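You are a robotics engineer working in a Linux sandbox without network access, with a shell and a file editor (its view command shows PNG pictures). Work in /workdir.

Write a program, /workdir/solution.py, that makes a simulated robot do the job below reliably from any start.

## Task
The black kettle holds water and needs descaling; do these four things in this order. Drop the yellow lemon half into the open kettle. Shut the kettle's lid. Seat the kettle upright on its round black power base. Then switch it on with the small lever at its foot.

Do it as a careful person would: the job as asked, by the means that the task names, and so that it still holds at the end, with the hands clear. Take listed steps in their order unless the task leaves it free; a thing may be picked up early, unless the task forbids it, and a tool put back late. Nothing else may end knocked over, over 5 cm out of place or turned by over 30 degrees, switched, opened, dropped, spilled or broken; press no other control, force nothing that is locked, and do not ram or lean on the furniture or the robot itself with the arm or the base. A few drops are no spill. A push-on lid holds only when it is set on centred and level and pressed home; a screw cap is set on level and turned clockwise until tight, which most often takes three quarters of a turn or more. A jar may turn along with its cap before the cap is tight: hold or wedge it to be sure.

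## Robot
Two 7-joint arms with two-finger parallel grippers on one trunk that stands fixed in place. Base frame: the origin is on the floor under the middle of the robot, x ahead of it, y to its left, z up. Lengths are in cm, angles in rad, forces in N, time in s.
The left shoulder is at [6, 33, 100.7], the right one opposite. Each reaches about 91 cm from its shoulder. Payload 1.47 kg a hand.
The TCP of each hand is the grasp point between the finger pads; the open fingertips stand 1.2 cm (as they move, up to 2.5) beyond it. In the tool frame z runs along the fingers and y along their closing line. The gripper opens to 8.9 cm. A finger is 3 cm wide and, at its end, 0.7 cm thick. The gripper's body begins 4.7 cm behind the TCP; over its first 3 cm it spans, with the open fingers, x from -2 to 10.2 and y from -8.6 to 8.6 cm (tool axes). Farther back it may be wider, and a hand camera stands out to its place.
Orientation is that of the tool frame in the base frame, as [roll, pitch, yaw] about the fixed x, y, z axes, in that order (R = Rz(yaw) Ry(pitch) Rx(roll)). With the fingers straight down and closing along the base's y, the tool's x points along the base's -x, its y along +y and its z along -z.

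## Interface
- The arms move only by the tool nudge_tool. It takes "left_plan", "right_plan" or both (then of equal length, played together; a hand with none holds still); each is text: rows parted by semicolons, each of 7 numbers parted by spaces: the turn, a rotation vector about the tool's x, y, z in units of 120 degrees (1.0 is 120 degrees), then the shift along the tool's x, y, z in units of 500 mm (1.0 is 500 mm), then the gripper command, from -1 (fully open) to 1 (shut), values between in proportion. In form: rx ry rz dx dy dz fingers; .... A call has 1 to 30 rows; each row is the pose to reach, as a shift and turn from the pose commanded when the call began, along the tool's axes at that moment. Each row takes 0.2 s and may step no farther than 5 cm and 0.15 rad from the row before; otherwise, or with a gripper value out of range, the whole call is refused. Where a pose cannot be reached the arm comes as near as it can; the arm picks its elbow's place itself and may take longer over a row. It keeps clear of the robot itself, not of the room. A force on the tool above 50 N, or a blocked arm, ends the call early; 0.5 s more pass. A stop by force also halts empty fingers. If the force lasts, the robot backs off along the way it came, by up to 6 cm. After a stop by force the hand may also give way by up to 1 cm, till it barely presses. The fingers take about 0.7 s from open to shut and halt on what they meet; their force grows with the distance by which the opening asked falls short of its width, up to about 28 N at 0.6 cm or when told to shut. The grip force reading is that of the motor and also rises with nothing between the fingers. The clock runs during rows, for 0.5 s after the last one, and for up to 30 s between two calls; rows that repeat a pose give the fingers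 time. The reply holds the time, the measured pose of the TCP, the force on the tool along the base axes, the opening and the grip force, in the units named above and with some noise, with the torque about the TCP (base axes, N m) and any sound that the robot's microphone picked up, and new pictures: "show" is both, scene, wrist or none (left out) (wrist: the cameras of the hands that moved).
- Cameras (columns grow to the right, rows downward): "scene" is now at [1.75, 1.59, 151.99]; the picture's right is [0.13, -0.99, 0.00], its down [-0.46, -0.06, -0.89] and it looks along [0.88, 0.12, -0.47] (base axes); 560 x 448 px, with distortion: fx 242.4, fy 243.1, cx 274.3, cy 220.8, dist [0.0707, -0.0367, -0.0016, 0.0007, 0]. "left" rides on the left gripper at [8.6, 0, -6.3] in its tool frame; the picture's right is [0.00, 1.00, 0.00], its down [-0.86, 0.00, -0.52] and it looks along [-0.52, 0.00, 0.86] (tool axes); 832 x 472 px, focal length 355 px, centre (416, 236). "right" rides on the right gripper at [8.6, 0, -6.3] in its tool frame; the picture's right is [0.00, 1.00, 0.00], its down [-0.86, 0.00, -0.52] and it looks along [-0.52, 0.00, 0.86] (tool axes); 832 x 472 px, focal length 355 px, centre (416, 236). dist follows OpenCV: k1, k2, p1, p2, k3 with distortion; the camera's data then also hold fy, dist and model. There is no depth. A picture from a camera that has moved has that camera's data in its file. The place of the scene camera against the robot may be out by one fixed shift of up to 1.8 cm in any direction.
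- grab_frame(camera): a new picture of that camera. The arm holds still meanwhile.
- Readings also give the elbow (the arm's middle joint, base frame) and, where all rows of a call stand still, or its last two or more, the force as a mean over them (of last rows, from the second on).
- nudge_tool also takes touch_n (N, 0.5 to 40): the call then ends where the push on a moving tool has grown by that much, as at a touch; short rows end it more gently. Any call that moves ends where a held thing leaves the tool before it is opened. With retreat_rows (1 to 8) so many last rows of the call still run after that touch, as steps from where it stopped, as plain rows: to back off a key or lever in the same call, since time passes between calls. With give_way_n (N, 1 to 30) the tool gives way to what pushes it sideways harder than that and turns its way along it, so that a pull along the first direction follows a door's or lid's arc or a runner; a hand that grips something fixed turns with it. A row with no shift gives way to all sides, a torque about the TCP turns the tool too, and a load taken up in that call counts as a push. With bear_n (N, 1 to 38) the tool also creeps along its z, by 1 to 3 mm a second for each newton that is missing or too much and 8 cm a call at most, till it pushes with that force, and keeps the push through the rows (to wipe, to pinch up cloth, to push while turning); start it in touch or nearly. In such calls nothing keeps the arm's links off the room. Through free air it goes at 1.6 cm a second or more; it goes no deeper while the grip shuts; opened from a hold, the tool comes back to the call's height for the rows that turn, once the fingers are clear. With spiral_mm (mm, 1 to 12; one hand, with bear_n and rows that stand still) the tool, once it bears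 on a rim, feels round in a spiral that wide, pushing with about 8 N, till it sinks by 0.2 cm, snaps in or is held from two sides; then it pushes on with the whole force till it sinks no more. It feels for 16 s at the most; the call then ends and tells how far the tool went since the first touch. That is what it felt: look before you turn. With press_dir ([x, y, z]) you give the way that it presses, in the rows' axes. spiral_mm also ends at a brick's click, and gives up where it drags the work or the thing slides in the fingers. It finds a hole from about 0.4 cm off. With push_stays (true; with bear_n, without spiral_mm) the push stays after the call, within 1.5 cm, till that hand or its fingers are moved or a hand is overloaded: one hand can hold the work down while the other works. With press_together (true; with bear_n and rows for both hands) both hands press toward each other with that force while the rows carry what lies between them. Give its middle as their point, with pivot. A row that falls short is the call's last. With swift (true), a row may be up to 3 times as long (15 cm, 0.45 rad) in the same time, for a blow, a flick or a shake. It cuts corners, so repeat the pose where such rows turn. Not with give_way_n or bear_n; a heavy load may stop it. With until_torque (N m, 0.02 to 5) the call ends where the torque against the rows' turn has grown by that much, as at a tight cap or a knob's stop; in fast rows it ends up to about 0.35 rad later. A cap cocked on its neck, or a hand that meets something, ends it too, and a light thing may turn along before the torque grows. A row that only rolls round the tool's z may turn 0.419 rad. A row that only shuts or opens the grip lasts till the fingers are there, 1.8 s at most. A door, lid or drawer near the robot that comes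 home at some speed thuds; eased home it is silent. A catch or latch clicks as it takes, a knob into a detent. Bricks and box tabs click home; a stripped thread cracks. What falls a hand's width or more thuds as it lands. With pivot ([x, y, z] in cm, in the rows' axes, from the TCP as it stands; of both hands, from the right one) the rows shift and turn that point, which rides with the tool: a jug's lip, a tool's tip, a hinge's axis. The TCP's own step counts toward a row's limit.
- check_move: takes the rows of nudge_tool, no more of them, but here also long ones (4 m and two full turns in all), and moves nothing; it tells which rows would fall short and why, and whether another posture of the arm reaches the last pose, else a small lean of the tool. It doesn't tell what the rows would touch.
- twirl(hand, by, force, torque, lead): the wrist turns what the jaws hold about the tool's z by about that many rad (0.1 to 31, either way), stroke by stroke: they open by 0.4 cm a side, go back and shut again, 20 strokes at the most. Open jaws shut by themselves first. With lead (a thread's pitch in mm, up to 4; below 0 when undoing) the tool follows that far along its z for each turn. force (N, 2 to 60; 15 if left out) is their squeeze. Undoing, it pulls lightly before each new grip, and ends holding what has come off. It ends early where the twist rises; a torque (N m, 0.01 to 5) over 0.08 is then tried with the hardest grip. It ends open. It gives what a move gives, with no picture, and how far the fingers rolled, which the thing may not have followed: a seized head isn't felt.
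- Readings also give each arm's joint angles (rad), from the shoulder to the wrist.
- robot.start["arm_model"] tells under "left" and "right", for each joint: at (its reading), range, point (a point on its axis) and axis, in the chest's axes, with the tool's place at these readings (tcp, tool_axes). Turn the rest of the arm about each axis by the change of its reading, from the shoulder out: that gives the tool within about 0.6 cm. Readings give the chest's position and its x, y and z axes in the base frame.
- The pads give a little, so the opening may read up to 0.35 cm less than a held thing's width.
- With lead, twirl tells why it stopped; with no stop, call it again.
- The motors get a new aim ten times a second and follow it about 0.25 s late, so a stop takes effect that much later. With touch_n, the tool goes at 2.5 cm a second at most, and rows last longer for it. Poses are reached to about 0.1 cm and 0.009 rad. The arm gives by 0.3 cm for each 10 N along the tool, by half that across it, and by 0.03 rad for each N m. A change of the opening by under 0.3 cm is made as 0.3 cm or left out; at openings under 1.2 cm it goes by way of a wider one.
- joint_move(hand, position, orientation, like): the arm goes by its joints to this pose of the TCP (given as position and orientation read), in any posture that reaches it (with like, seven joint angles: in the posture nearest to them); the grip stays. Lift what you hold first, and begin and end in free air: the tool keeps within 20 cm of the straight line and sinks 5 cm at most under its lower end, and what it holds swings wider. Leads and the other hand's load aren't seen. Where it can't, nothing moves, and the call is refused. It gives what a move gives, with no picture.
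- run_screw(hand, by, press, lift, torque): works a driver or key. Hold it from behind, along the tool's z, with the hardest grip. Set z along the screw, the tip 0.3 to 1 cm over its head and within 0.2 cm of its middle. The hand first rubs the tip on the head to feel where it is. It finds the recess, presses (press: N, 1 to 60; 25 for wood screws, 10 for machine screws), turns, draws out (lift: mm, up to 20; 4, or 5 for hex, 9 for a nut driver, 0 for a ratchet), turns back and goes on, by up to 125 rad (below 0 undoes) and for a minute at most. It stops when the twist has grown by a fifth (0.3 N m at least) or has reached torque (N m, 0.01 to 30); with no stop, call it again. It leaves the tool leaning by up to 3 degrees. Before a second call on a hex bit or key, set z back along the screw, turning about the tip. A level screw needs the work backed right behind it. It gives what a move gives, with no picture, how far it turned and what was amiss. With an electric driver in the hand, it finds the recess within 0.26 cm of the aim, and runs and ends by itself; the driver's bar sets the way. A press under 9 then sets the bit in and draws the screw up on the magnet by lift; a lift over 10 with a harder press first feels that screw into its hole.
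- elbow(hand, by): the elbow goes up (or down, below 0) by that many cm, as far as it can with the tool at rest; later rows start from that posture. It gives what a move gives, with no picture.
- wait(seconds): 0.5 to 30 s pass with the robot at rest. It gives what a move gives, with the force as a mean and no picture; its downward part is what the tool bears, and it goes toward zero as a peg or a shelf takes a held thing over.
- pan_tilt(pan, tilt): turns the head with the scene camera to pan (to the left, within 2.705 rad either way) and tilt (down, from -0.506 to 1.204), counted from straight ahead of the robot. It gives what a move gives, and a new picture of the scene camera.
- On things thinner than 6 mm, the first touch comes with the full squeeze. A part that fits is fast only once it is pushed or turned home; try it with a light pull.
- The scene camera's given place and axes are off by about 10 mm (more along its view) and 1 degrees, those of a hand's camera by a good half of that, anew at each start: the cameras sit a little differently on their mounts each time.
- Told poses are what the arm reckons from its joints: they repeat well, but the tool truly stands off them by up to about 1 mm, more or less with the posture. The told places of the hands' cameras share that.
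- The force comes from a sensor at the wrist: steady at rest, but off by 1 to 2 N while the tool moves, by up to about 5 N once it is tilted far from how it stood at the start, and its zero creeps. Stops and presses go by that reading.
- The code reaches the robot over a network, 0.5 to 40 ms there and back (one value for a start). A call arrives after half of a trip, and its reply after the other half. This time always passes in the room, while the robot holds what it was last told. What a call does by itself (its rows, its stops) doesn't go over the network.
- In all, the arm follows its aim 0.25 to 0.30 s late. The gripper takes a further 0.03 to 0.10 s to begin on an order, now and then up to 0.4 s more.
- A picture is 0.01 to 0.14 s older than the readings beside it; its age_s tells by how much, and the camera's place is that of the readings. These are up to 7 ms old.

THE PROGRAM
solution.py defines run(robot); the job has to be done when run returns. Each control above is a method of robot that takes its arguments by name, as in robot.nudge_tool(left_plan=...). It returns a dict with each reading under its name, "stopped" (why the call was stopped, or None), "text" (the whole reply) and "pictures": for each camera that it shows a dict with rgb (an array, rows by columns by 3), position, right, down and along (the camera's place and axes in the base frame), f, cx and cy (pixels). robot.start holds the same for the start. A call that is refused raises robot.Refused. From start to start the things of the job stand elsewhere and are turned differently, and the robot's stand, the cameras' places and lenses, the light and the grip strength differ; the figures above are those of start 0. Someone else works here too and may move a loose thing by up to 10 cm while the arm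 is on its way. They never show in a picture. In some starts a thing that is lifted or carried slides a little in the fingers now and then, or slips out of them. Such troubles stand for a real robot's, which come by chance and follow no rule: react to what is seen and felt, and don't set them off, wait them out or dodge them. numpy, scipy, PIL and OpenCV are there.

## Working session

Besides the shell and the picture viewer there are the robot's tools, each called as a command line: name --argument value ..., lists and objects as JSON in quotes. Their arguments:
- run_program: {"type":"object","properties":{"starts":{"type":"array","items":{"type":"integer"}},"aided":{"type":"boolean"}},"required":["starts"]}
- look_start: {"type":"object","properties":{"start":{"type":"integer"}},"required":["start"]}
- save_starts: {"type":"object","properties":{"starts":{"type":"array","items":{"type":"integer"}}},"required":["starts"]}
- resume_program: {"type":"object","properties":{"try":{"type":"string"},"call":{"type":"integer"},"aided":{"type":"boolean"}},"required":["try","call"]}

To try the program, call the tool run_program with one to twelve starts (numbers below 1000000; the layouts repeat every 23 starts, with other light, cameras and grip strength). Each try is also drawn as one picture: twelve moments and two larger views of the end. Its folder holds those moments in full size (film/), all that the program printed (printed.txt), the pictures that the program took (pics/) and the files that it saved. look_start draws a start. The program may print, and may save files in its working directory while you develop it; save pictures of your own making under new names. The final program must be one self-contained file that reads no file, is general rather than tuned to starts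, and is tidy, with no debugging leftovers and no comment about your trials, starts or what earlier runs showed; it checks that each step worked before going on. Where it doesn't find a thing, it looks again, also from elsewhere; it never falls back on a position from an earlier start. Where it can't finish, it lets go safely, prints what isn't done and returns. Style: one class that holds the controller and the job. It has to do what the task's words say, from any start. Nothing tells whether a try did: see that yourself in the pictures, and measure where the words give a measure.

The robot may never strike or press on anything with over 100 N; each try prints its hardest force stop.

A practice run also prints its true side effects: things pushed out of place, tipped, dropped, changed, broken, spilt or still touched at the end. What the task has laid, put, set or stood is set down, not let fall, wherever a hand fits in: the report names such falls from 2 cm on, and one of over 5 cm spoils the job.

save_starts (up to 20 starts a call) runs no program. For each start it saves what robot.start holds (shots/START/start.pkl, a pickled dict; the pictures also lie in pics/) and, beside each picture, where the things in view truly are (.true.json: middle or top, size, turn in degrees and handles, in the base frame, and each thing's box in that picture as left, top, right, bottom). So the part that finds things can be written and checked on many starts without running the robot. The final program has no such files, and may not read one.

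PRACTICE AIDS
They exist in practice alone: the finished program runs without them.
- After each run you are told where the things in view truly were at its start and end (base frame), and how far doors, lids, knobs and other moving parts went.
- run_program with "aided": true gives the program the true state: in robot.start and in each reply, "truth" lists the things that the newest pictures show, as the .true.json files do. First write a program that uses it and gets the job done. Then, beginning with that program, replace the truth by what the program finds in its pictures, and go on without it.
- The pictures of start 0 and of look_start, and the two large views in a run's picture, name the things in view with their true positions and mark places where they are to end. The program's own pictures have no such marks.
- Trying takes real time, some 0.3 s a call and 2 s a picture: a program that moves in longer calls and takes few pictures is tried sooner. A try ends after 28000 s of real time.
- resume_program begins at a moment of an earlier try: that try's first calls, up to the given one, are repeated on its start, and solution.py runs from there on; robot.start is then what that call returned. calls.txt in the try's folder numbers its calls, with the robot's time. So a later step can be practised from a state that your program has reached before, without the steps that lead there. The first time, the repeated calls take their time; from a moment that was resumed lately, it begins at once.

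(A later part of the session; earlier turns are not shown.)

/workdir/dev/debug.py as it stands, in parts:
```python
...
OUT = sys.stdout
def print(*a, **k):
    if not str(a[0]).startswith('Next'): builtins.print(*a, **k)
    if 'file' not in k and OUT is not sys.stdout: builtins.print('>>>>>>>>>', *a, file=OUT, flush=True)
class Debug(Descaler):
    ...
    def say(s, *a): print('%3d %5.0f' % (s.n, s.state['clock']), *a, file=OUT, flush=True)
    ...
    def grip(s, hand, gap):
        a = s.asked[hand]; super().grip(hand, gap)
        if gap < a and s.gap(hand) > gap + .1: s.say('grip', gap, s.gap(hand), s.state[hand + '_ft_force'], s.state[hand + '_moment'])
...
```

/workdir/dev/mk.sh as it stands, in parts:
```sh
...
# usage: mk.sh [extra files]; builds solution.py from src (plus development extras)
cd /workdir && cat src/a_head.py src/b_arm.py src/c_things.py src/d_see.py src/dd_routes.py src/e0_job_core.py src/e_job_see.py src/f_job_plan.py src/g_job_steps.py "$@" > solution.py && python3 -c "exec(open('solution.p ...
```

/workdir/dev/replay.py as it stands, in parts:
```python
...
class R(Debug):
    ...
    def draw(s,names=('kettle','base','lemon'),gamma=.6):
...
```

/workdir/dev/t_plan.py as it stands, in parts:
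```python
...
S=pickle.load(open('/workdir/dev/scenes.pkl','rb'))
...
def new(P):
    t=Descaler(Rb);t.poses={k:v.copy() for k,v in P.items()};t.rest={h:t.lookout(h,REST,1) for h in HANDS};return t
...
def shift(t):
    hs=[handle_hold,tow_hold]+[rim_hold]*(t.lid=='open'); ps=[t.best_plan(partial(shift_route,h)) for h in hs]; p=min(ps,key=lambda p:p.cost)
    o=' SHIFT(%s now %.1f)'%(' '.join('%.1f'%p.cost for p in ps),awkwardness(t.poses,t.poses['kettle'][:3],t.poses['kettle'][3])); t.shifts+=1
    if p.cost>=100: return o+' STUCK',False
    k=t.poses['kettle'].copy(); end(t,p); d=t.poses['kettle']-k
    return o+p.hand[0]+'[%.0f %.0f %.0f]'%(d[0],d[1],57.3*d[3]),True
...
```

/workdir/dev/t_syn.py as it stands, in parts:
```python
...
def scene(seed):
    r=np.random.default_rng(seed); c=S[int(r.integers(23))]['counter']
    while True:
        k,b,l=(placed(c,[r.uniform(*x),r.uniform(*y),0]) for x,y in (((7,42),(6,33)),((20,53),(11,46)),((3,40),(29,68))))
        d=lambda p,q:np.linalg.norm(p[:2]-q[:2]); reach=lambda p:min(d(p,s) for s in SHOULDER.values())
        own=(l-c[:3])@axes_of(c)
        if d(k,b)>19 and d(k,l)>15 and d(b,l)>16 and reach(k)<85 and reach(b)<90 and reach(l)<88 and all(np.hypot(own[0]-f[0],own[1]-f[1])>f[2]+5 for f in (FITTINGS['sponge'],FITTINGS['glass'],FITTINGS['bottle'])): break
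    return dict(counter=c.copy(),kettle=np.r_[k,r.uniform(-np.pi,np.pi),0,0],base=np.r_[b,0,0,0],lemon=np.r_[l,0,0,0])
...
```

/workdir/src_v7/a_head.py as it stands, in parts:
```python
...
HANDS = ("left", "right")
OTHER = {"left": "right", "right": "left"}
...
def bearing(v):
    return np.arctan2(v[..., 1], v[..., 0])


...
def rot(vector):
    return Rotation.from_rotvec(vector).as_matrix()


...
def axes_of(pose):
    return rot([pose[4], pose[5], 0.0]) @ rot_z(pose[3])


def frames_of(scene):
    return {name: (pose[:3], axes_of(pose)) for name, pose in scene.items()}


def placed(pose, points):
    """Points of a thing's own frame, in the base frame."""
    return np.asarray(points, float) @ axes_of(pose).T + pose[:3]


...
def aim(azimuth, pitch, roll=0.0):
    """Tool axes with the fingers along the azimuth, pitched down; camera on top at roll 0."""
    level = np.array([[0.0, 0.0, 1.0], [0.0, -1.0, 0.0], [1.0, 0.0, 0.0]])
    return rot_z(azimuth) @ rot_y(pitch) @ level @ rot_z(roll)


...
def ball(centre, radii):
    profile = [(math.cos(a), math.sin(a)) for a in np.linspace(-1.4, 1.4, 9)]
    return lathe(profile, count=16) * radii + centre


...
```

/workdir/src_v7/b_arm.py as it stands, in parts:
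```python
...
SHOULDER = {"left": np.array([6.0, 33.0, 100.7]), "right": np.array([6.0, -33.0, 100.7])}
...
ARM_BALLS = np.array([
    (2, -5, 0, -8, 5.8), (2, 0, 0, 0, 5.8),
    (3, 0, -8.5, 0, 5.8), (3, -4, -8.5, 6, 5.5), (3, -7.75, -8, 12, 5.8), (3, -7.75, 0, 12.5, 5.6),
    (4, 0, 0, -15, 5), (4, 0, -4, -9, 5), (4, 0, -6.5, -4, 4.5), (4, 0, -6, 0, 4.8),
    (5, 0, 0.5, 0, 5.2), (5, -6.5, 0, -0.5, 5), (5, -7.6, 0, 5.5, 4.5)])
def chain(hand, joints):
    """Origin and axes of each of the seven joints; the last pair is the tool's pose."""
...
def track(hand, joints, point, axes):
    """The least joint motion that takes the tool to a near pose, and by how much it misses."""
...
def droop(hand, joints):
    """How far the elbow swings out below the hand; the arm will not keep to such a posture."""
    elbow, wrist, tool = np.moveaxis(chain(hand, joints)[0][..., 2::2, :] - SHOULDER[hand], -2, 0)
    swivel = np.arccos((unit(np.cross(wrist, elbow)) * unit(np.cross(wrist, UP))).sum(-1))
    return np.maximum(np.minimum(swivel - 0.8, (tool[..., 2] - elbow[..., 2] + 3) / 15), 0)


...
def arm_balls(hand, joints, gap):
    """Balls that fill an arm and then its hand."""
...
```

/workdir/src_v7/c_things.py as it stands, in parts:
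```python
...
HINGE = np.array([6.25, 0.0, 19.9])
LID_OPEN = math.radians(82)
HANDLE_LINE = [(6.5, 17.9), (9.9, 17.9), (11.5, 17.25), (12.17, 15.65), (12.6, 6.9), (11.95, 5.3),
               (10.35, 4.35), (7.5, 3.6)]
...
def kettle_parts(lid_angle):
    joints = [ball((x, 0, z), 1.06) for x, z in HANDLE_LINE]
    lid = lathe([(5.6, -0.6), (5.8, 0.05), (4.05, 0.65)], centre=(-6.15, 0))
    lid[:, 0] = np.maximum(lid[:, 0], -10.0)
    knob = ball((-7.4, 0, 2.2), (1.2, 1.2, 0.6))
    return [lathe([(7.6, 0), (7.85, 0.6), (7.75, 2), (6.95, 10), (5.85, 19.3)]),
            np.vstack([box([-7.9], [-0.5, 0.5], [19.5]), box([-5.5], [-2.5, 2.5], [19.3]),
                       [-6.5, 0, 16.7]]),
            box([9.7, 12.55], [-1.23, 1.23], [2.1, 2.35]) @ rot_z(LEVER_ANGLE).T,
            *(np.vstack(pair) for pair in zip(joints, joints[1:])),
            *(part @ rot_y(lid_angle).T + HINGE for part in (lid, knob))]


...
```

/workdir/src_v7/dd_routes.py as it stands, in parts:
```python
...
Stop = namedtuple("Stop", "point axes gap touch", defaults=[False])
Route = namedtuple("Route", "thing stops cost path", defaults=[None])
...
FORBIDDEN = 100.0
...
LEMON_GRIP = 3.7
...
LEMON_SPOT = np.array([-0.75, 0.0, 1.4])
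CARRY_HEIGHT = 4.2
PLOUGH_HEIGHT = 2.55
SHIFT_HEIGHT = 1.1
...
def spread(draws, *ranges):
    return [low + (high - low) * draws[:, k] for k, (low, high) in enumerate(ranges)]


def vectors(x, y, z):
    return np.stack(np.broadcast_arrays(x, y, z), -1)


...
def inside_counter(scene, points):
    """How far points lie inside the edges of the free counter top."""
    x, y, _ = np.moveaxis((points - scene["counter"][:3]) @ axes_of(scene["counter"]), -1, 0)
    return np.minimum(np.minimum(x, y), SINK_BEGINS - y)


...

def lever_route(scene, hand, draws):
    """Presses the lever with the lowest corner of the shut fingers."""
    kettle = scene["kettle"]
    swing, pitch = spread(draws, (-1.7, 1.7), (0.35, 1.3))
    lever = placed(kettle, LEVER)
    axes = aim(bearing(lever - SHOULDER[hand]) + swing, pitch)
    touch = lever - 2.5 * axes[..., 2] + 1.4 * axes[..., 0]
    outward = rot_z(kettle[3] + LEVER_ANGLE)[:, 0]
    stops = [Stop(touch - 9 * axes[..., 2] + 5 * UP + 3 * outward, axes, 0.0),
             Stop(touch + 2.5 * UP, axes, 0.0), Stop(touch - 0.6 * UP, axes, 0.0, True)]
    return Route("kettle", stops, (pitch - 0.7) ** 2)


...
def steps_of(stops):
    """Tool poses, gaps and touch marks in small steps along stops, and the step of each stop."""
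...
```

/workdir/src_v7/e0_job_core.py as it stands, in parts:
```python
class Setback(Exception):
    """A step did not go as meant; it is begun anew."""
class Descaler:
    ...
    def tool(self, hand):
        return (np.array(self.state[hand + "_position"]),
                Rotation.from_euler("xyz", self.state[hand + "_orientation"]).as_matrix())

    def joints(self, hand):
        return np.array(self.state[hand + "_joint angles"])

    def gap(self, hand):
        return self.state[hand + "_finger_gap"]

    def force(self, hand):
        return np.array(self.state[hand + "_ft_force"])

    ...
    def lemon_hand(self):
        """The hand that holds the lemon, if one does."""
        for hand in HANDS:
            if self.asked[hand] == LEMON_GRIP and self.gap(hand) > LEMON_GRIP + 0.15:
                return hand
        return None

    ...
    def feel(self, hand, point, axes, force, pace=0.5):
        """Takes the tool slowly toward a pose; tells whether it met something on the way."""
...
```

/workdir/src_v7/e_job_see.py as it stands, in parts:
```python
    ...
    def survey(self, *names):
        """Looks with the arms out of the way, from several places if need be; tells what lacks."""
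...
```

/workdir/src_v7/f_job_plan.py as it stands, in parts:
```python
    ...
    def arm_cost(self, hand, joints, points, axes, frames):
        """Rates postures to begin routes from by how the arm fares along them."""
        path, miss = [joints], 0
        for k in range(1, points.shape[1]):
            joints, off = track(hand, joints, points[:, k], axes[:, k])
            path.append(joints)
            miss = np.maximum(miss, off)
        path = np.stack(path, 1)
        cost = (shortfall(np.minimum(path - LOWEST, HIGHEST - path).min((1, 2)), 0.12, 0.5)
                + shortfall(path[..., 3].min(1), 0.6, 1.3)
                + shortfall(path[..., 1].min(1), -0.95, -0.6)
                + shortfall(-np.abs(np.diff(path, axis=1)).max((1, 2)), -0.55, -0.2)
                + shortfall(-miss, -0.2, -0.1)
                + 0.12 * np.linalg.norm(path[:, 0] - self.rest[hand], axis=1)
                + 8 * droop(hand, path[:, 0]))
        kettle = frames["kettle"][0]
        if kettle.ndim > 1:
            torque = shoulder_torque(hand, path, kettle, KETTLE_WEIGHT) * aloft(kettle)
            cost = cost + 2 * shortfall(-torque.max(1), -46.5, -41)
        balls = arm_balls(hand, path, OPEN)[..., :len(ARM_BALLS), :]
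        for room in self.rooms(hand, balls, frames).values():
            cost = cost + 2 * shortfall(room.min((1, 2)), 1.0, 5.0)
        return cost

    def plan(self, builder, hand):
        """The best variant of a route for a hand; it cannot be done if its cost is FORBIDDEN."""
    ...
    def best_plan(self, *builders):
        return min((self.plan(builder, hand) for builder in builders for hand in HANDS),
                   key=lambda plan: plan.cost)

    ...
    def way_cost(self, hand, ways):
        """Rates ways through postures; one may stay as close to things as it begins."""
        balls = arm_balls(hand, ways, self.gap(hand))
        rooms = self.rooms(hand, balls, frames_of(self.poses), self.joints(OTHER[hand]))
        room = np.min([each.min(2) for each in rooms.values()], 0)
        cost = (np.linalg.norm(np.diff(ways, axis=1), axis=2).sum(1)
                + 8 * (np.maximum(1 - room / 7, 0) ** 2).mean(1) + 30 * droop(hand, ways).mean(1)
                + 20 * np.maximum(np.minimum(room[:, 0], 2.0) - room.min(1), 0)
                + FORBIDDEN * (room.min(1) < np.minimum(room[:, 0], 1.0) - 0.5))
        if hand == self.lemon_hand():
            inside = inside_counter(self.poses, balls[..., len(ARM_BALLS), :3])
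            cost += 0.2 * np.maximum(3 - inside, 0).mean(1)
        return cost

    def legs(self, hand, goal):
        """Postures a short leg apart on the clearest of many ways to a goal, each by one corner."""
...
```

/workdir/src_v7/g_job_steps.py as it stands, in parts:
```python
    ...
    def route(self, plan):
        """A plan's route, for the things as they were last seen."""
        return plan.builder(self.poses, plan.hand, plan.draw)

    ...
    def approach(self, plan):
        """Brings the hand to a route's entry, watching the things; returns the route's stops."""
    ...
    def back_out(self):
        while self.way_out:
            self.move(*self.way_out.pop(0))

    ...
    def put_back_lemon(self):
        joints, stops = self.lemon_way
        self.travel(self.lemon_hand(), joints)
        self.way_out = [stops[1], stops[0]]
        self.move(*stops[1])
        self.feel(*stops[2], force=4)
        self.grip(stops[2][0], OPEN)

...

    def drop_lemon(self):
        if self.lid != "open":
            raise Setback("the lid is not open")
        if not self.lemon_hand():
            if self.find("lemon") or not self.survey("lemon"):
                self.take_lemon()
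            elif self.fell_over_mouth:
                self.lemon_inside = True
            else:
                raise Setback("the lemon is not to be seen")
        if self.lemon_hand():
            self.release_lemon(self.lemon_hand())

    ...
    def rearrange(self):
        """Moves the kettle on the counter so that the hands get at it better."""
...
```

```bash
cd /workdir; cat > dev/t_carry.py <<'EOF'
exec(open('/workdir/dev/t_plan.py').read().split("def one(s)")[0])
for f in [a for a in sys.argv[1:] if a.endswith('.py')]: exec(open(f).read())
def one(a):
    s,seed=a
    t=new(S[s]); t.random=np.random.default_rng(seed)
    t.state={}
    for h in HANDS: t.state[h+'_joint angles']=t.rest[h]; t.state[h+'_finger_gap']=8.9
    for _ in range(3):
        a,b=min([(t.plan(take_route,h),t.plan(drop_route,h)) for h in HANDS],key=lambda p:p[0].cost+p[1].cost)
        if max(a.cost,b.cost)<100: break
        shift(t)
    h=a.hand; pts,ax,*_=steps_of(t.route(a).stops); j=a.joints[None]
    for k in range(1,pts.shape[1]): j,_=track(h,j,pts[:,k],ax[:,k])
    t.state[h+'_joint angles']=j[0]; t.state[h+'_finger_gap']=5.2; t.asked[h]=LEMON_GRIP; del t.poses['lemon']
    b=t.plan(drop_route,h); legs=t.legs(h,b.joints)
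    if not legs: return s,h,None
    L=np.array([j[0]]+legs); W=np.vstack([np.linspace(p,q,6) for p,q in zip(L,L[1:])])
    P=chain(h,W)[0][:,6]
    rooms=t.rooms(h,arm_balls(h,W,5.2),frames_of(t.poses),t.joints(OTHER[h])); room=np.min([e.min(1) for e in rooms.values()],0)
    return s,h,(P[:,2].max(),P[-1,2],len(legs),room.min(),room[0],inside_counter(t.poses,P).min(),b.cost,np.degrees(0.1+1.4*b.draw[0,1]),max(14*b.draw[0,3]-4,0))
if __name__=='__main__':
    from multiprocessing import Pool
    t0=time.time()
    with Pool(2) as p: R=p.map(one,[(s,seed) for s in range(23) for seed in (1,2)],1)
    for s in range(23): print(s,' | '.join(h[0]+' top %.0f/%.0f n%d room %.1f(%.1f) in %.0f cost %.1f pitch %.0f ex %.1f'%r if r else 'NO WAY' for k,h,r in R if k==s))
    A=np.array([r for _,_,r in R if r]); print('over',(A[:,0]-A[:,1]).mean(),(A[:,0]-A[:,1]).max(),'legs',A[:,2].mean(),'room',A[:,3].mean(),A[:,3].min(),'cost',A[:,6].mean(),'%.0fs'%(time.time()-t0))
EOF
timeout 560 python3 dev/t_carry.py
```

```text
0 r top 140/130 n4 room 3.2(3.3) in 9 cost 5.1 pitch 30 ex 8.4 | r top 145/131 n4 room 3.2(3.3) in 9 cost 5.1 pitch 31 ex 8.2
1 l top 129/129 n2 room 5.7(5.7) in 9 cost 0.5 pitch 30 ex 0.0 | l top 130/130 n3 room 4.6(4.6) in 8 cost 0.6 pitch 29 ex 0.0
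2 l top 131/131 n2 room 4.3(4.3) in 9 cost 0.5 pitch 33 ex 0.0 | l top 129/129 n2 room 3.9(3.9) in 10 cost 0.5 pitch 35 ex 0.0
3 r top 133/133 n5 room 3.2(5.0) in -1 cost 0.5 pitch 35 ex 0.0 | r top 141/133 n5 room 3.2(4.9) in -2 cost 0.5 pitch 35 ex 0.0
4 l top 129/129 n2 room 5.1(6.2) in 15 cost 1.7 pitch 8 ex 0.0 | l top 129/128 n2 room 4.8(4.8) in 16 cost 1.7 pitch 8 ex 0.0
5 l top 131/131 n4 room 5.7(6.0) in 8 cost 5.2 pitch 25 ex 8.5 | l top 131/131 n4 room 6.0(6.0) in 8 cost 5.2 pitch 23 ex 8.8
6 l top 129/129 n3 room 5.1(6.1) in 4 cost 0.5 pitch 54 ex 0.0 | l top 130/129 n4 room 5.2(6.2) in 4 cost 0.5 pitch 54 ex 0.0
7 l top 135/129 n2 room 4.0(5.2) in 12 cost 3.4 pitch 8 ex 0.1 | l top 134/129 n2 room 3.7(5.8) in 11 cost 3.4 pitch 8 ex 0.0
8 l top 131/131 n2 room 6.0(6.2) in 9 cost 0.5 pitch 33 ex 0.0 | l top 131/131 n2 room 6.0(6.2) in 9 cost 0.5 pitch 32 ex 0.0
9 r top 147/129 n5 room 3.2(5.0) in 4 cost 1.4 pitch 13 ex 0.0 | r top 134/129 n5 room 3.2(4.7) in 6 cost 1.4 pitch 13 ex 0.0
10 l top 143/128 n4 room 3.2(3.3) in 7 cost 1.9 pitch 6 ex 0.0 | l top 138/128 n4 room 3.8(3.8) in 0 cost 1.9 pitch 6 ex 0.0
11 r top 143/130 n5 room 2.9(3.3) in 1 cost 0.5 pitch 32 ex 0.0 | r top 142/130 n5 room 3.2(3.4) in -2 cost 0.5 pitch 31 ex 0.0
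12 l top 128/128 n2 room 5.5(6.2) in 10 cost 1.8 pitch 6 ex 0.0 | l top 128/128 n2 room 5.4(5.8) in 10 cost 2.0 pitch 6 ex 0.0
13 l top 131/131 n2 room 6.1(6.1) in 12 cost 0.8 pitch 24 ex 0.0 | l top 131/131 n2 room 5.5(5.5) in 13 cost 0.8 pitch 21 ex 0.0
14 l top 132/132 n2 room 6.2(6.2) in 12 cost 0.7 pitch 28 ex 0.0 | l top 132/132 n2 room 6.2(6.2) in 11 cost 0.7 pitch 28 ex 0.0
15 r top 132/128 n2 room 4.3(4.3) in 5 cost 0.5 pitch 34 ex 0.0 | r top 130/129 n2 room 4.8(4.8) in 4 cost 0.5 pitch 32 ex 0.0
16 r top 137/132 n5 room 3.3(5.0) in -3 cost 0.5 pitch 36 ex 0.0 | r top 138/131 n4 room 3.1(4.4) in 3 cost 0.5 pitch 36 ex 0.0
17 r top 135/132 n4 room 4.2(4.2) in 7 cost 4.3 pitch 42 ex 7.2 | r top 135/131 n4 room 4.3(4.3) in 7 cost 4.3 pitch 43 ex 7.0
18 r top 141/129 n4 room 3.2(4.7) in 4 cost 8.0 pitch 13 ex 9.5 | r top 152/129 n3 room 3.2(5.3) in 6 cost 8.0 pitch 15 ex 9.4
19 l top 132/129 n3 room 5.4(6.0) in 13 cost 0.7 pitch 47 ex 0.0 | l top 133/129 n4 room 5.5(6.0) in 12 cost 0.7 pitch 47 ex 0.0
20 l top 155/128 n6 room 4.9(5.4) in 7 cost 3.2 pitch 6 ex 0.0 | l top 144/128 n6 room 3.2(4.4) in 10 cost 3.4 pitch 10 ex 0.0
21 l top 130/130 n2 room 5.1(5.1) in 7 cost 0.7 pitch 45 ex 0.0 | l top 130/128 n2 room 4.9(4.9) in 8 cost 0.7 pitch 47 ex 0.0
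22 l top 153/129 n4 room 3.2(5.3) in 6 cost 2.5 pitch 7 ex 0.0 | l top 143/128 n4 room 3.2(5.9) in 6 cost 2.6 pitch 6 ex 0.0
over 5.800528367320529 27.742561374982174 legs 3.3260869565217392 room 4.4297434920850005 2.9039957523345947 cost 1.990750124765902 44s
```

```bash
cd /workdir; python3 - <<'EOF'
p='src/f_job_plan.py'
s=open(p).read()
a='''            inside = inside_counter(self.poses, balls[..., len(ARM_BALLS), :3])
            cost += 0.2 * np.maximum(3 - inside, 0).mean(1)
'''
b='''            # The lemon is carried over the counter, and no higher than it has to be.
            lemon = balls[..., len(ARM_BALLS), :3]
            cost += 0.2 * np.maximum(3 - inside_counter(self.poses, lemon), 0).mean(1)
            cost += 0.4 * (lemon[..., 2].max(1) - lemon[:, [0, -1], 2].max(1))
'''
assert s.count(a)==1; s=s.replace(a,b)
open(p,'w').write(s)
EOF
dev/mk.sh; timeout 560 python3 dev/t_carry.py; python3 - <<'EOF'
p='/workdir/src/f_job_plan.py'
s=open(p).read()
a='''                + 0.12 * np.linalg.norm(path[:, 0] - self.rest[hand], axis=1)
                + 8 * droop(hand, path[:, 0]))
'''
b='''                + 0.12 * np.linalg.norm(path[:, 0] - self.rest[hand], axis=1)
                + 8 * droop(hand, path[:, 0]))
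        if hand == self.lemon_hand():
            cost = cost + 0.8 * np.linalg.norm(path[:, 0] - self.joints(hand), axis=1)
'''
assert s.count(a)==1; s=s.replace(a,b)
open(p,'w').write(s)
EOF
dev/mk.sh; timeout 560 python3 dev/t_carry.py
```

```text
1577 solution.py
0 r top 130/130 n4 room 3.2(3.3) in 5 cost 5.1 pitch 30 ex 8.4 | r top 131/131 n4 room 3.2(3.3) in 7 cost 5.1 pitch 31 ex 8.2
1 l top 129/129 n2 room 5.7(5.7) in 9 cost 0.5 pitch 30 ex 0.0 | l top 130/130 n3 room 4.6(4.6) in 8 cost 0.6 pitch 29 ex 0.0
2 l top 131/131 n2 room 4.3(4.3) in 9 cost 0.5 pitch 33 ex 0.0 | l top 129/129 n2 room 3.9(3.9) in 10 cost 0.5 pitch 35 ex 0.0
3 r top 133/133 n5 room 3.2(5.0) in -6 cost 0.5 pitch 35 ex 0.0 | r top 133/133 n6 room 3.2(4.9) in -5 cost 0.5 pitch 35 ex 0.0
4 l top 129/129 n2 room 5.1(6.2) in 15 cost 1.7 pitch 8 ex 0.0 | l top 128/128 n2 room 4.8(4.8) in 12 cost 1.7 pitch 8 ex 0.0
5 l top 131/131 n4 room 5.7(6.0) in 8 cost 5.2 pitch 25 ex 8.5 | l top 131/131 n4 room 6.0(6.0) in 8 cost 5.2 pitch 23 ex 8.8
6 l top 129/129 n3 room 5.1(6.1) in 4 cost 0.5 pitch 54 ex 0.0 | l top 129/129 n3 room 5.2(6.2) in 4 cost 0.5 pitch 54 ex 0.0
7 l top 129/129 n2 room 4.0(5.2) in 12 cost 3.4 pitch 8 ex 0.1 | l top 129/129 n2 room 3.7(5.8) in 11 cost 3.4 pitch 8 ex 0.0
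8 l top 131/131 n2 room 6.0(6.2) in 9 cost 0.5 pitch 33 ex 0.0 | l top 131/131 n2 room 6.0(6.2) in 9 cost 0.5 pitch 32 ex 0.0
9 r top 129/129 n5 room 3.2(5.0) in 2 cost 1.4 pitch 13 ex 0.0 | r top 129/129 n5 room 3.2(4.7) in 4 cost 1.4 pitch 13 ex 0.0
10 l top 128/128 n4 room 3.2(3.3) in 0 cost 1.9 pitch 6 ex 0.0 | l top 128/128 n4 room 3.8(3.8) in 3 cost 1.9 pitch 6 ex 0.0
11 r top 131/130 n5 room 3.3(3.3) in 1 cost 0.5 pitch 32 ex 0.0 | r top 132/130 n6 room 2.6(3.4) in -2 cost 0.5 pitch 31 ex 0.0
12 l top 128/128 n2 room 5.5(6.2) in 10 cost 1.8 pitch 6 ex 0.0 | l top 128/128 n2 room 5.4(5.8) in 10 cost 2.0 pitch 6 ex 0.0
13 l top 131/131 n2 room 6.1(6.1) in 12 cost 0.8 pitch 24 ex 0.0 | l top 131/131 n2 room 5.5(5.5) in 13 cost 0.8 pitch 21 ex 0.0
14 l top 132/132 n2 room 6.2(6.2) in 12 cost 0.7 pitch 28 ex 0.0 | l top 132/132 n2 room 6.2(6.2) in 11 cost 0.7 pitch 28 ex 0.0
15 r top 128/128 n2 room 4.3(4.3) in 5 cost 0.5 pitch 34 ex 0.0 | r top 129/129 n2 room 4.8(4.8) in 4 cost 0.5 pitch 32 ex 0.0
16 r top 132/132 n5 room 3.2(5.0) in -11 cost 0.5 pitch 36 ex 0.0 | r top 131/131 n4 room 2.9(4.4) in -1 cost 0.5 pitch 36 ex 0.0
17 r top 132/132 n4 room 4.2(4.2) in 3 cost 4.3 pitch 42 ex 7.2 | r top 131/131 n4 room 4.3(4.3) in 5 cost 4.3 pitch 43 ex 7.0
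18 r top 129/129 n4 room 3.2(4.7) in 4 cost 8.0 pitch 13 ex 9.5 | r top 129/129 n4 room 3.2(5.3) in 6 cost 8.0 pitch 15 ex 9.4
19 l top 129/129 n4 room 5.1(6.0) in 10 cost 0.7 pitch 47 ex 0.0 | l top 129/129 n4 room 4.7(6.0) in 2 cost 0.7 pitch 47 ex 0.0
20 l top 128/128 n6 room 3.0(5.4) in -4 cost 3.2 pitch 6 ex 0.0 | l top 130/128 n5 room 3.2(4.4) in 1 cost 3.4 pitch 10 ex 0.0
21 l top 130/130 n2 room 5.1(5.1) in 7 cost 0.7 pitch 45 ex 0.0 | l top 128/128 n2 room 4.7(4.9) in 8 cost 0.7 pitch 47 ex 0.0
22 l top 129/129 n4 room 3.2(5.3) in 12 cost 2.5 pitch 7 ex 0.0 | l top 128/128 n4 room 3.2(5.9) in 11 cost 2.6 pitch 6 ex 0.0
over 0.1053611083689711 2.0082732488089334 legs 3.369565217391304 room 4.347825278406558 2.5921719074249268 cost 1.990750124765902 44s
1579 solution.py
0 r top 129/129 n2 room 3.3(3.3) in 9 cost 6.6 pitch 21 ex 9.6 | r top 129/129 n2 room 3.2(3.3) in 8 cost 6.6 pitch 20 ex 9.7
1 l top 128/128 n2 room 5.7(5.7) in 10 cost 1.6 pitch 35 ex 0.0 | l top 128/128 n2 room 4.6(4.6) in 10 cost 1.6 pitch 37 ex 0.0
2 l top 129/129 n2 room 4.3(4.3) in 10 cost 0.9 pitch 35 ex 0.0 | l top 130/130 n2 room 3.9(3.9) in 9 cost 1.1 pitch 30 ex 0.0
3 r top 129/129 n4 room 3.2(5.0) in -6 cost 3.1 pitch 32 ex 0.0 | r top 129/129 n3 room 3.2(4.9) in -1 cost 2.9 pitch 34 ex 0.0
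4 l top 130/130 n2 room 5.3(6.2) in 15 cost 2.7 pitch 13 ex 0.0 | l top 129/129 n2 room 4.8(4.8) in 16 cost 2.7 pitch 12 ex 0.0
5 l top 129/129 n2 room 5.2(6.0) in 8 cost 6.4 pitch 28 ex 9.5 | l top 129/129 n2 room 5.6(6.0) in 8 cost 6.3 pitch 28 ex 9.4
6 l top 130/130 n2 room 3.6(6.1) in 4 cost 1.6 pitch 43 ex 0.0 | l top 129/129 n3 room 4.5(6.2) in 4 cost 1.6 pitch 52 ex 0.0
7 l top 129/129 n2 room 3.7(5.2) in 12 cost 4.2 pitch 8 ex 0.0 | l top 128/128 n2 room 3.8(5.8) in 12 cost 4.3 pitch 6 ex 0.0
8 l top 131/131 n2 room 6.0(6.2) in 9 cost 1.2 pitch 32 ex 0.0 | l top 132/132 n2 room 5.9(6.2) in 8 cost 1.2 pitch 31 ex 0.0
9 r top 130/130 n5 room 3.2(5.0) in 6 cost 3.9 pitch 13 ex 0.0 | r top 130/130 n5 room 3.2(4.7) in 2 cost 3.9 pitch 18 ex 0.0
10 l top 128/128 n4 room 3.2(3.3) in -1 cost 4.2 pitch 11 ex 0.0 | l top 128/128 n4 room 3.8(3.8) in 6 cost 4.1 pitch 6 ex 0.0
11 r top 131/131 n5 room 3.3(3.3) in -3 cost 3.3 pitch 33 ex 0.0 | r top 129/129 n5 room 3.4(3.4) in 2 cost 3.3 pitch 19 ex 0.0
12 l top 128/128 n2 room 5.6(6.2) in 10 cost 2.6 pitch 6 ex 0.0 | l top 128/128 n2 room 5.5(5.8) in 10 cost 2.6 pitch 6 ex 0.0
13 l top 131/131 n2 room 6.1(6.1) in 12 cost 1.5 pitch 20 ex 0.0 | l top 131/131 n2 room 5.5(5.5) in 13 cost 1.4 pitch 23 ex 0.0
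14 l top 130/130 n2 room 6.1(6.2) in 13 cost 1.5 pitch 23 ex 0.0 | l top 132/132 n2 room 6.2(6.2) in 12 cost 1.2 pitch 28 ex 0.0
15 r top 130/130 n2 room 4.3(4.3) in 3 cost 1.5 pitch 32 ex 0.0 | r top 129/129 n3 room 4.8(4.8) in 3 cost 1.5 pitch 25 ex 0.1
16 r top 129/129 n3 room 2.7(5.0) in -2 cost 3.1 pitch 37 ex 0.0 | r top 128/128 n4 room 3.2(4.4) in -1 cost 2.8 pitch 29 ex 0.0
17 r top 129/129 n2 room 4.2(4.2) in 7 cost 5.8 pitch 34 ex 8.2 | r top 130/130 n2 room 4.3(4.3) in 6 cost 5.8 pitch 35 ex 8.4
18 r top 130/130 n3 room 3.3(4.7) in 4 cost 9.2 pitch 15 ex 9.2 | r top 129/129 n3 room 3.3(5.3) in 6 cost 9.5 pitch 17 ex 9.5
19 l top 128/128 n4 room 4.8(6.0) in 13 cost 2.3 pitch 46 ex 0.0 | l top 128/128 n4 room 5.0(6.0) in 11 cost 2.5 pitch 48 ex 0.0
20 l top 131/131 n2 room 5.4(5.4) in 9 cost 5.3 pitch 31 ex 8.3 | l top 130/129 n3 room 3.2(4.4) in 11 cost 5.5 pitch 39 ex 7.5
21 l top 130/130 n2 room 5.1(5.1) in 6 cost 1.6 pitch 42 ex 0.0 | l top 130/130 n2 room 4.9(4.9) in 7 cost 1.7 pitch 39 ex 0.0
22 l top 129/129 n2 room 3.2(5.3) in 17 cost 3.7 pitch 10 ex 0.0 | l top 128/128 n2 room 3.3(5.9) in 17 cost 3.7 pitch 8 ex 0.0
over 0.03363454978622826 1.414330060619676 legs 2.6739130434782608 room 4.351690722548443 2.730422258377075 cost 3.3812705419797293 49s
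```

```bash
cd /workdir; sed -i 's/cost += 0.2 \* np.maximum(3 - inside_counter(self.poses, lemon), 0).mean(1)/cost += 0.7 * np.maximum(5 - inside_counter(self.poses, lemon), 0).max(1)/; s/cost = cost + 0.8 \* np.linalg.norm(path\[:, 0\] - self.joints(hand), axis=1)/cost = cost + 0.5 * np.linalg.norm(path[:, 0] - self.joints(hand), axis=1)/' src/f_job_plan.py; grep -n "lemon" src/f_job_plan.py; dev/mk.sh; timeout 560 python3 dev/t_carry.py
```

```text
71:        if hand == self.lemon_hand():
137:        if hand == self.lemon_hand():
138:            # The lemon is carried over the counter, and no higher than it has to be.
139:            lemon = balls[..., len(ARM_BALLS), :3]
140:            cost += 0.7 * np.maximum(5 - inside_counter(self.poses, lemon), 0).max(1)
141:            cost += 0.4 * (lemon[..., 2].max(1) - lemon[:, [0, -1], 2].max(1))
1579 solution.py
0 r top 128/128 n2 room 3.3(3.3) in 9 cost 6.2 pitch 23 ex 9.5 | r top 129/129 n2 room 3.2(3.3) in 8 cost 6.2 pitch 17 ex 9.6
1 l top 130/130 n3 room 5.7(5.7) in 7 cost 1.3 pitch 27 ex 0.0 | l top 130/130 n4 room 4.6(4.6) in 8 cost 1.3 pitch 28 ex 0.1
2 l top 130/130 n2 room 4.3(4.3) in 9 cost 0.7 pitch 35 ex 0.0 | l top 129/129 n2 room 3.9(3.9) in 10 cost 0.8 pitch 33 ex 0.0
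3 r top 130/130 n4 room 3.1(5.0) in 5 cost 2.2 pitch 37 ex 0.0 | r top 131/131 n4 room 2.2(4.9) in 3 cost 2.2 pitch 37 ex 0.0
4 l top 129/129 n2 room 5.2(6.2) in 15 cost 2.4 pitch 13 ex 0.0 | l top 129/129 n2 room 4.8(4.8) in 16 cost 2.3 pitch 8 ex 0.0
5 l top 131/131 n2 room 6.0(6.0) in 6 cost 6.0 pitch 28 ex 9.3 | l top 130/130 n2 room 4.4(6.0) in 8 cost 6.0 pitch 30 ex 9.2
6 l top 131/131 n2 room 4.8(6.1) in 4 cost 1.2 pitch 53 ex 0.0 | l top 129/129 n2 room 4.8(6.2) in 4 cost 1.2 pitch 54 ex 0.0
7 l top 129/129 n2 room 3.7(5.2) in 12 cost 3.9 pitch 8 ex 0.0 | l top 129/129 n2 room 3.7(5.8) in 12 cost 4.0 pitch 8 ex 0.0
8 l top 129/129 n2 room 6.2(6.2) in 11 cost 1.0 pitch 31 ex 0.0 | l top 132/132 n2 room 6.0(6.2) in 9 cost 0.9 pitch 33 ex 0.0
9 r top 130/130 n5 room 3.2(5.0) in 6 cost 2.9 pitch 14 ex 0.0 | r top 129/129 n5 room 3.2(4.7) in 6 cost 3.0 pitch 14 ex 0.0
10 l top 129/128 n4 room 3.2(3.3) in 4 cost 3.4 pitch 6 ex 0.0 | l top 128/128 n4 room 3.8(3.8) in 5 cost 3.3 pitch 6 ex 0.0
11 r top 131/131 n6 room 3.3(3.3) in 4 cost 2.3 pitch 31 ex 0.0 | r top 130/130 n5 room 2.7(3.4) in 5 cost 2.4 pitch 34 ex 0.0
12 l top 128/128 n2 room 5.5(6.2) in 10 cost 2.3 pitch 6 ex 0.0 | l top 128/128 n2 room 5.5(5.8) in 10 cost 2.3 pitch 6 ex 0.0
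13 l top 131/131 n2 room 6.1(6.1) in 12 cost 1.2 pitch 23 ex 0.0 | l top 131/131 n2 room 5.5(5.5) in 13 cost 1.1 pitch 23 ex 0.0
14 l top 130/130 n2 room 6.1(6.2) in 13 cost 1.3 pitch 23 ex 0.0 | l top 131/131 n2 room 6.2(6.2) in 13 cost 1.2 pitch 27 ex 0.1
15 r top 128/128 n2 room 4.3(4.3) in 5 cost 1.1 pitch 35 ex 0.0 | r top 129/129 n2 room 4.8(4.8) in 3 cost 1.1 pitch 25 ex 0.1
16 r top 129/129 n4 room 3.2(5.0) in 3 cost 2.3 pitch 37 ex 0.0 | r top 129/129 n4 room 3.2(4.4) in 3 cost 2.0 pitch 35 ex 0.0
17 r top 131/131 n3 room 4.2(4.2) in 6 cost 5.2 pitch 41 ex 7.5 | r top 131/131 n2 room 4.3(4.3) in 6 cost 5.3 pitch 38 ex 7.6
18 r top 130/130 n3 room 3.2(4.7) in 4 cost 8.9 pitch 16 ex 9.5 | r top 130/130 n3 room 3.2(5.3) in 5 cost 9.0 pitch 16 ex 9.5
19 l top 129/129 n4 room 4.8(6.0) in 5 cost 1.7 pitch 47 ex 0.0 | l top 128/128 n4 room 3.7(6.0) in 8 cost 1.8 pitch 48 ex 0.0
20 l top 128/128 n2 room 4.8(5.4) in 11 cost 4.9 pitch 35 ex 8.2 | l top 131/128 n5 room 3.2(4.4) in 8 cost 5.0 pitch 6 ex 0.0
21 l top 130/130 n2 room 5.1(5.1) in 6 cost 1.3 pitch 42 ex 0.0 | l top 129/129 n2 room 4.9(4.9) in 8 cost 1.3 pitch 45 ex 0.0
22 l top 128/128 n2 room 3.3(5.3) in 17 cost 3.3 pitch 6 ex 0.0 | l top 129/129 n2 room 3.2(5.9) in 17 cost 3.3 pitch 10 ex 0.0
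over 0.09721489098348589 2.806523050263806 legs 2.8260869565217392 room 4.304249665011531 2.183232545852661 cost 2.913578792364245 47s
```

```bash
cd /workdir; rm -rf src_v8; cp -r src src_v8; python3 - <<'EOF'
def sub(p,a,b):
    s=open(p).read(); assert s.count(a)==1,(p,a); open(p,'w').write(s.replace(a,b))
sub('src/c_things.py','LID_OPEN = math.radians(82)\n','HINGE_TO_KNOB = np.array([-7.4, 0.0, 2.2])\nLID_OPEN = math.radians(82)\n')
sub('src/c_things.py','ball((-7.4, 0, 2.2), (1.2, 1.2, 0.6))','ball(HINGE_TO_KNOB, (1.2, 1.2, 0.6))')
sub('src/dd_routes.py','def lever_route(','''def knob_route(scene, hand, draws):
    """Takes the shut lid by its knob and swings it up about its hinge."""
    kettle = scene["kettle"]
    swing, pitch = spread(draws, (-1.8, 1.8), (0.3, 1.5))
    axes = aim(bearing(kettle[:3] - SHOULDER[hand]) + swing, pitch)
    spot = vectors(-0.8 * np.cos(pitch), 0, 1.7)
    grasp = placed(kettle, HINGE + HINGE_TO_KNOB) - (axes @ spot[..., None])[..., 0]
    hinge = placed(kettle, HINGE)

    def stop(angle, back=0):
        turn = rot(angle * axes_of(kettle)[:, 1])
        point = hinge + (grasp - back * axes[..., 2] - hinge) @ turn.T
        return Stop(point, turn @ axes, KNOB_FREE, not back)

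    stops = [stop(0, 14), stop(0, 6), *map(stop, np.linspace(0, LID_OPEN, 7)), stop(LID_OPEN, 7)]
    return Route("kettle", stops, (pitch - 0.9) ** 2)


def lever_route(''')
sub('src/dd_routes.py','CARRY_HEIGHT = 4.2\n','KNOB_FREE = 5.0\nCARRY_HEIGHT = 4.2\n')
sub('src/g_job_steps.py','''    def drop_lemon(self):
        if self.lid != "open":
            raise Setback("the lid is not open")
        if not self.lemon_hand():
''','''    def open_lid(self):
        """Raises a lid that has fallen shut too soon, as far as it goes with little force."""
        if self.lemon_hand():
            self.put_back_lemon()
            return
        plan = self.best_plan(knob_route)
        if plan.cost >= FORBIDDEN:
            self.rearrange()
            return
        hand, stops = plan.hand, self.approach(plan)
        self.feel(*stops[2], force=5)
        self.grip(hand, 0.0)
        for stop in stops[3:-1]:
            if self.gap(hand) < 0.5 or self.feel(*stop, force=10):
                break
        self.grip(hand, KNOB_FREE)
        point, axes = self.tool(hand)
        self.way_out, self.lid = [(hand, point - 7 * axes[:, 2], axes)], "open"
        self.back_out()

    def drop_lemon(self):
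        if self.lid != "open":
            self.open_lid()
            return
        if not self.lemon_hand():
''')
EOF
cat > dev/x_open.py <<'EOF'
class X(Debug):
    def call(s, control, **k):
        r = super().call(control, **k)
        if getattr(s, 'loud', 0) and control == 'nudge_tool':
            s.say('  ', *[(h[0], s.gap(h), s.state[h + '_ft_force']) for h in HANDS if s.gap(h) < 8], s.truth.get('kettle lid', {}).get('at'))
        return r
    def run(s):
        try:
            s.survey('kettle', 'base', 'counter', 'lemon')
            plan = s.best_plan(lid_route)
            stops = s.approach(plan); s.feel(*stops[2], force=8); s.way_out, s.lid = stops[3:], 'shut'; s.back_out()
            for _ in range(2):
                s.survey('kettle', 'base')
                if s.lid == 'open': break
                s.loud = 1
                try: s.open_lid()
                except Setback as e: print('Setback', e)
                s.loud = 0
                s.back_out()
            else: s.survey('kettle', 'base')
            print('lid', s.lid)
        finally:
            pickle.dump(s.calls, open('calls.pkl', 'wb'))
def run(robot):
    global OUT; OUT = open('trace.txt', 'w')
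    X(robot).run()
EOF
cat > dev/t_knob.py <<'EOF'
exec(open('/workdir/dev/t_plan.py').read().split("def one(s)")[0])
def one(s):
    t=new(S[s]); t.lid='shut'; p=t.best_plan(knob_route)
    return '%d %s %.1f %s'%(s,p.hand[0],p.cost,p.draw[0,:2] if p.draw is not None else '')
from multiprocessing import Pool
with Pool(2) as p: print(' | '.join(p.map(one,range(23))))
EOF
dev/mk.sh; timeout 300 python3 dev/t_knob.py; dev/mk.sh dev/debug.py dev/x_open.py
```

```text
1620 solution.py
0 r 2.0 [0.4 0.4] | 1 l 0.3 [0.2 0.5] | 2 l 0.5 [0.6 0.4] | 3 l 0.2 [0.4 0.5] | 4 r 0.3 [0.6 0.5] | 5 r 0.5 [0.3 0.4] | 6 r 0.7 [0.7 0. ] | 7 l inf  | 8 r 0.3 [0.6 0.5] | 9 r 0.6 [0.6 0.1] | 10 l 0.3 [0.5 0.5] | 11 r 0.4 [0.4 0.4] | 12 l 0.2 [0.4 0.4] | 13 r 0.2 [0.6 0.4] | 14 l inf  | 15 r 0.1 [0.7 0.5] | 16 l 0.2 [0.4 0.5] | 17 r 1.0 [0.4 0.5] | 18 r 327.7 [0.5 0.3] | 19 l 0.1 [0.3 0.4] | 20 l 0.3 [0.4 0.5] | 21 l 0.2 [0.3 0.5] | 22 r 0.4 [0.6 0.5]
1717 solution.py
```

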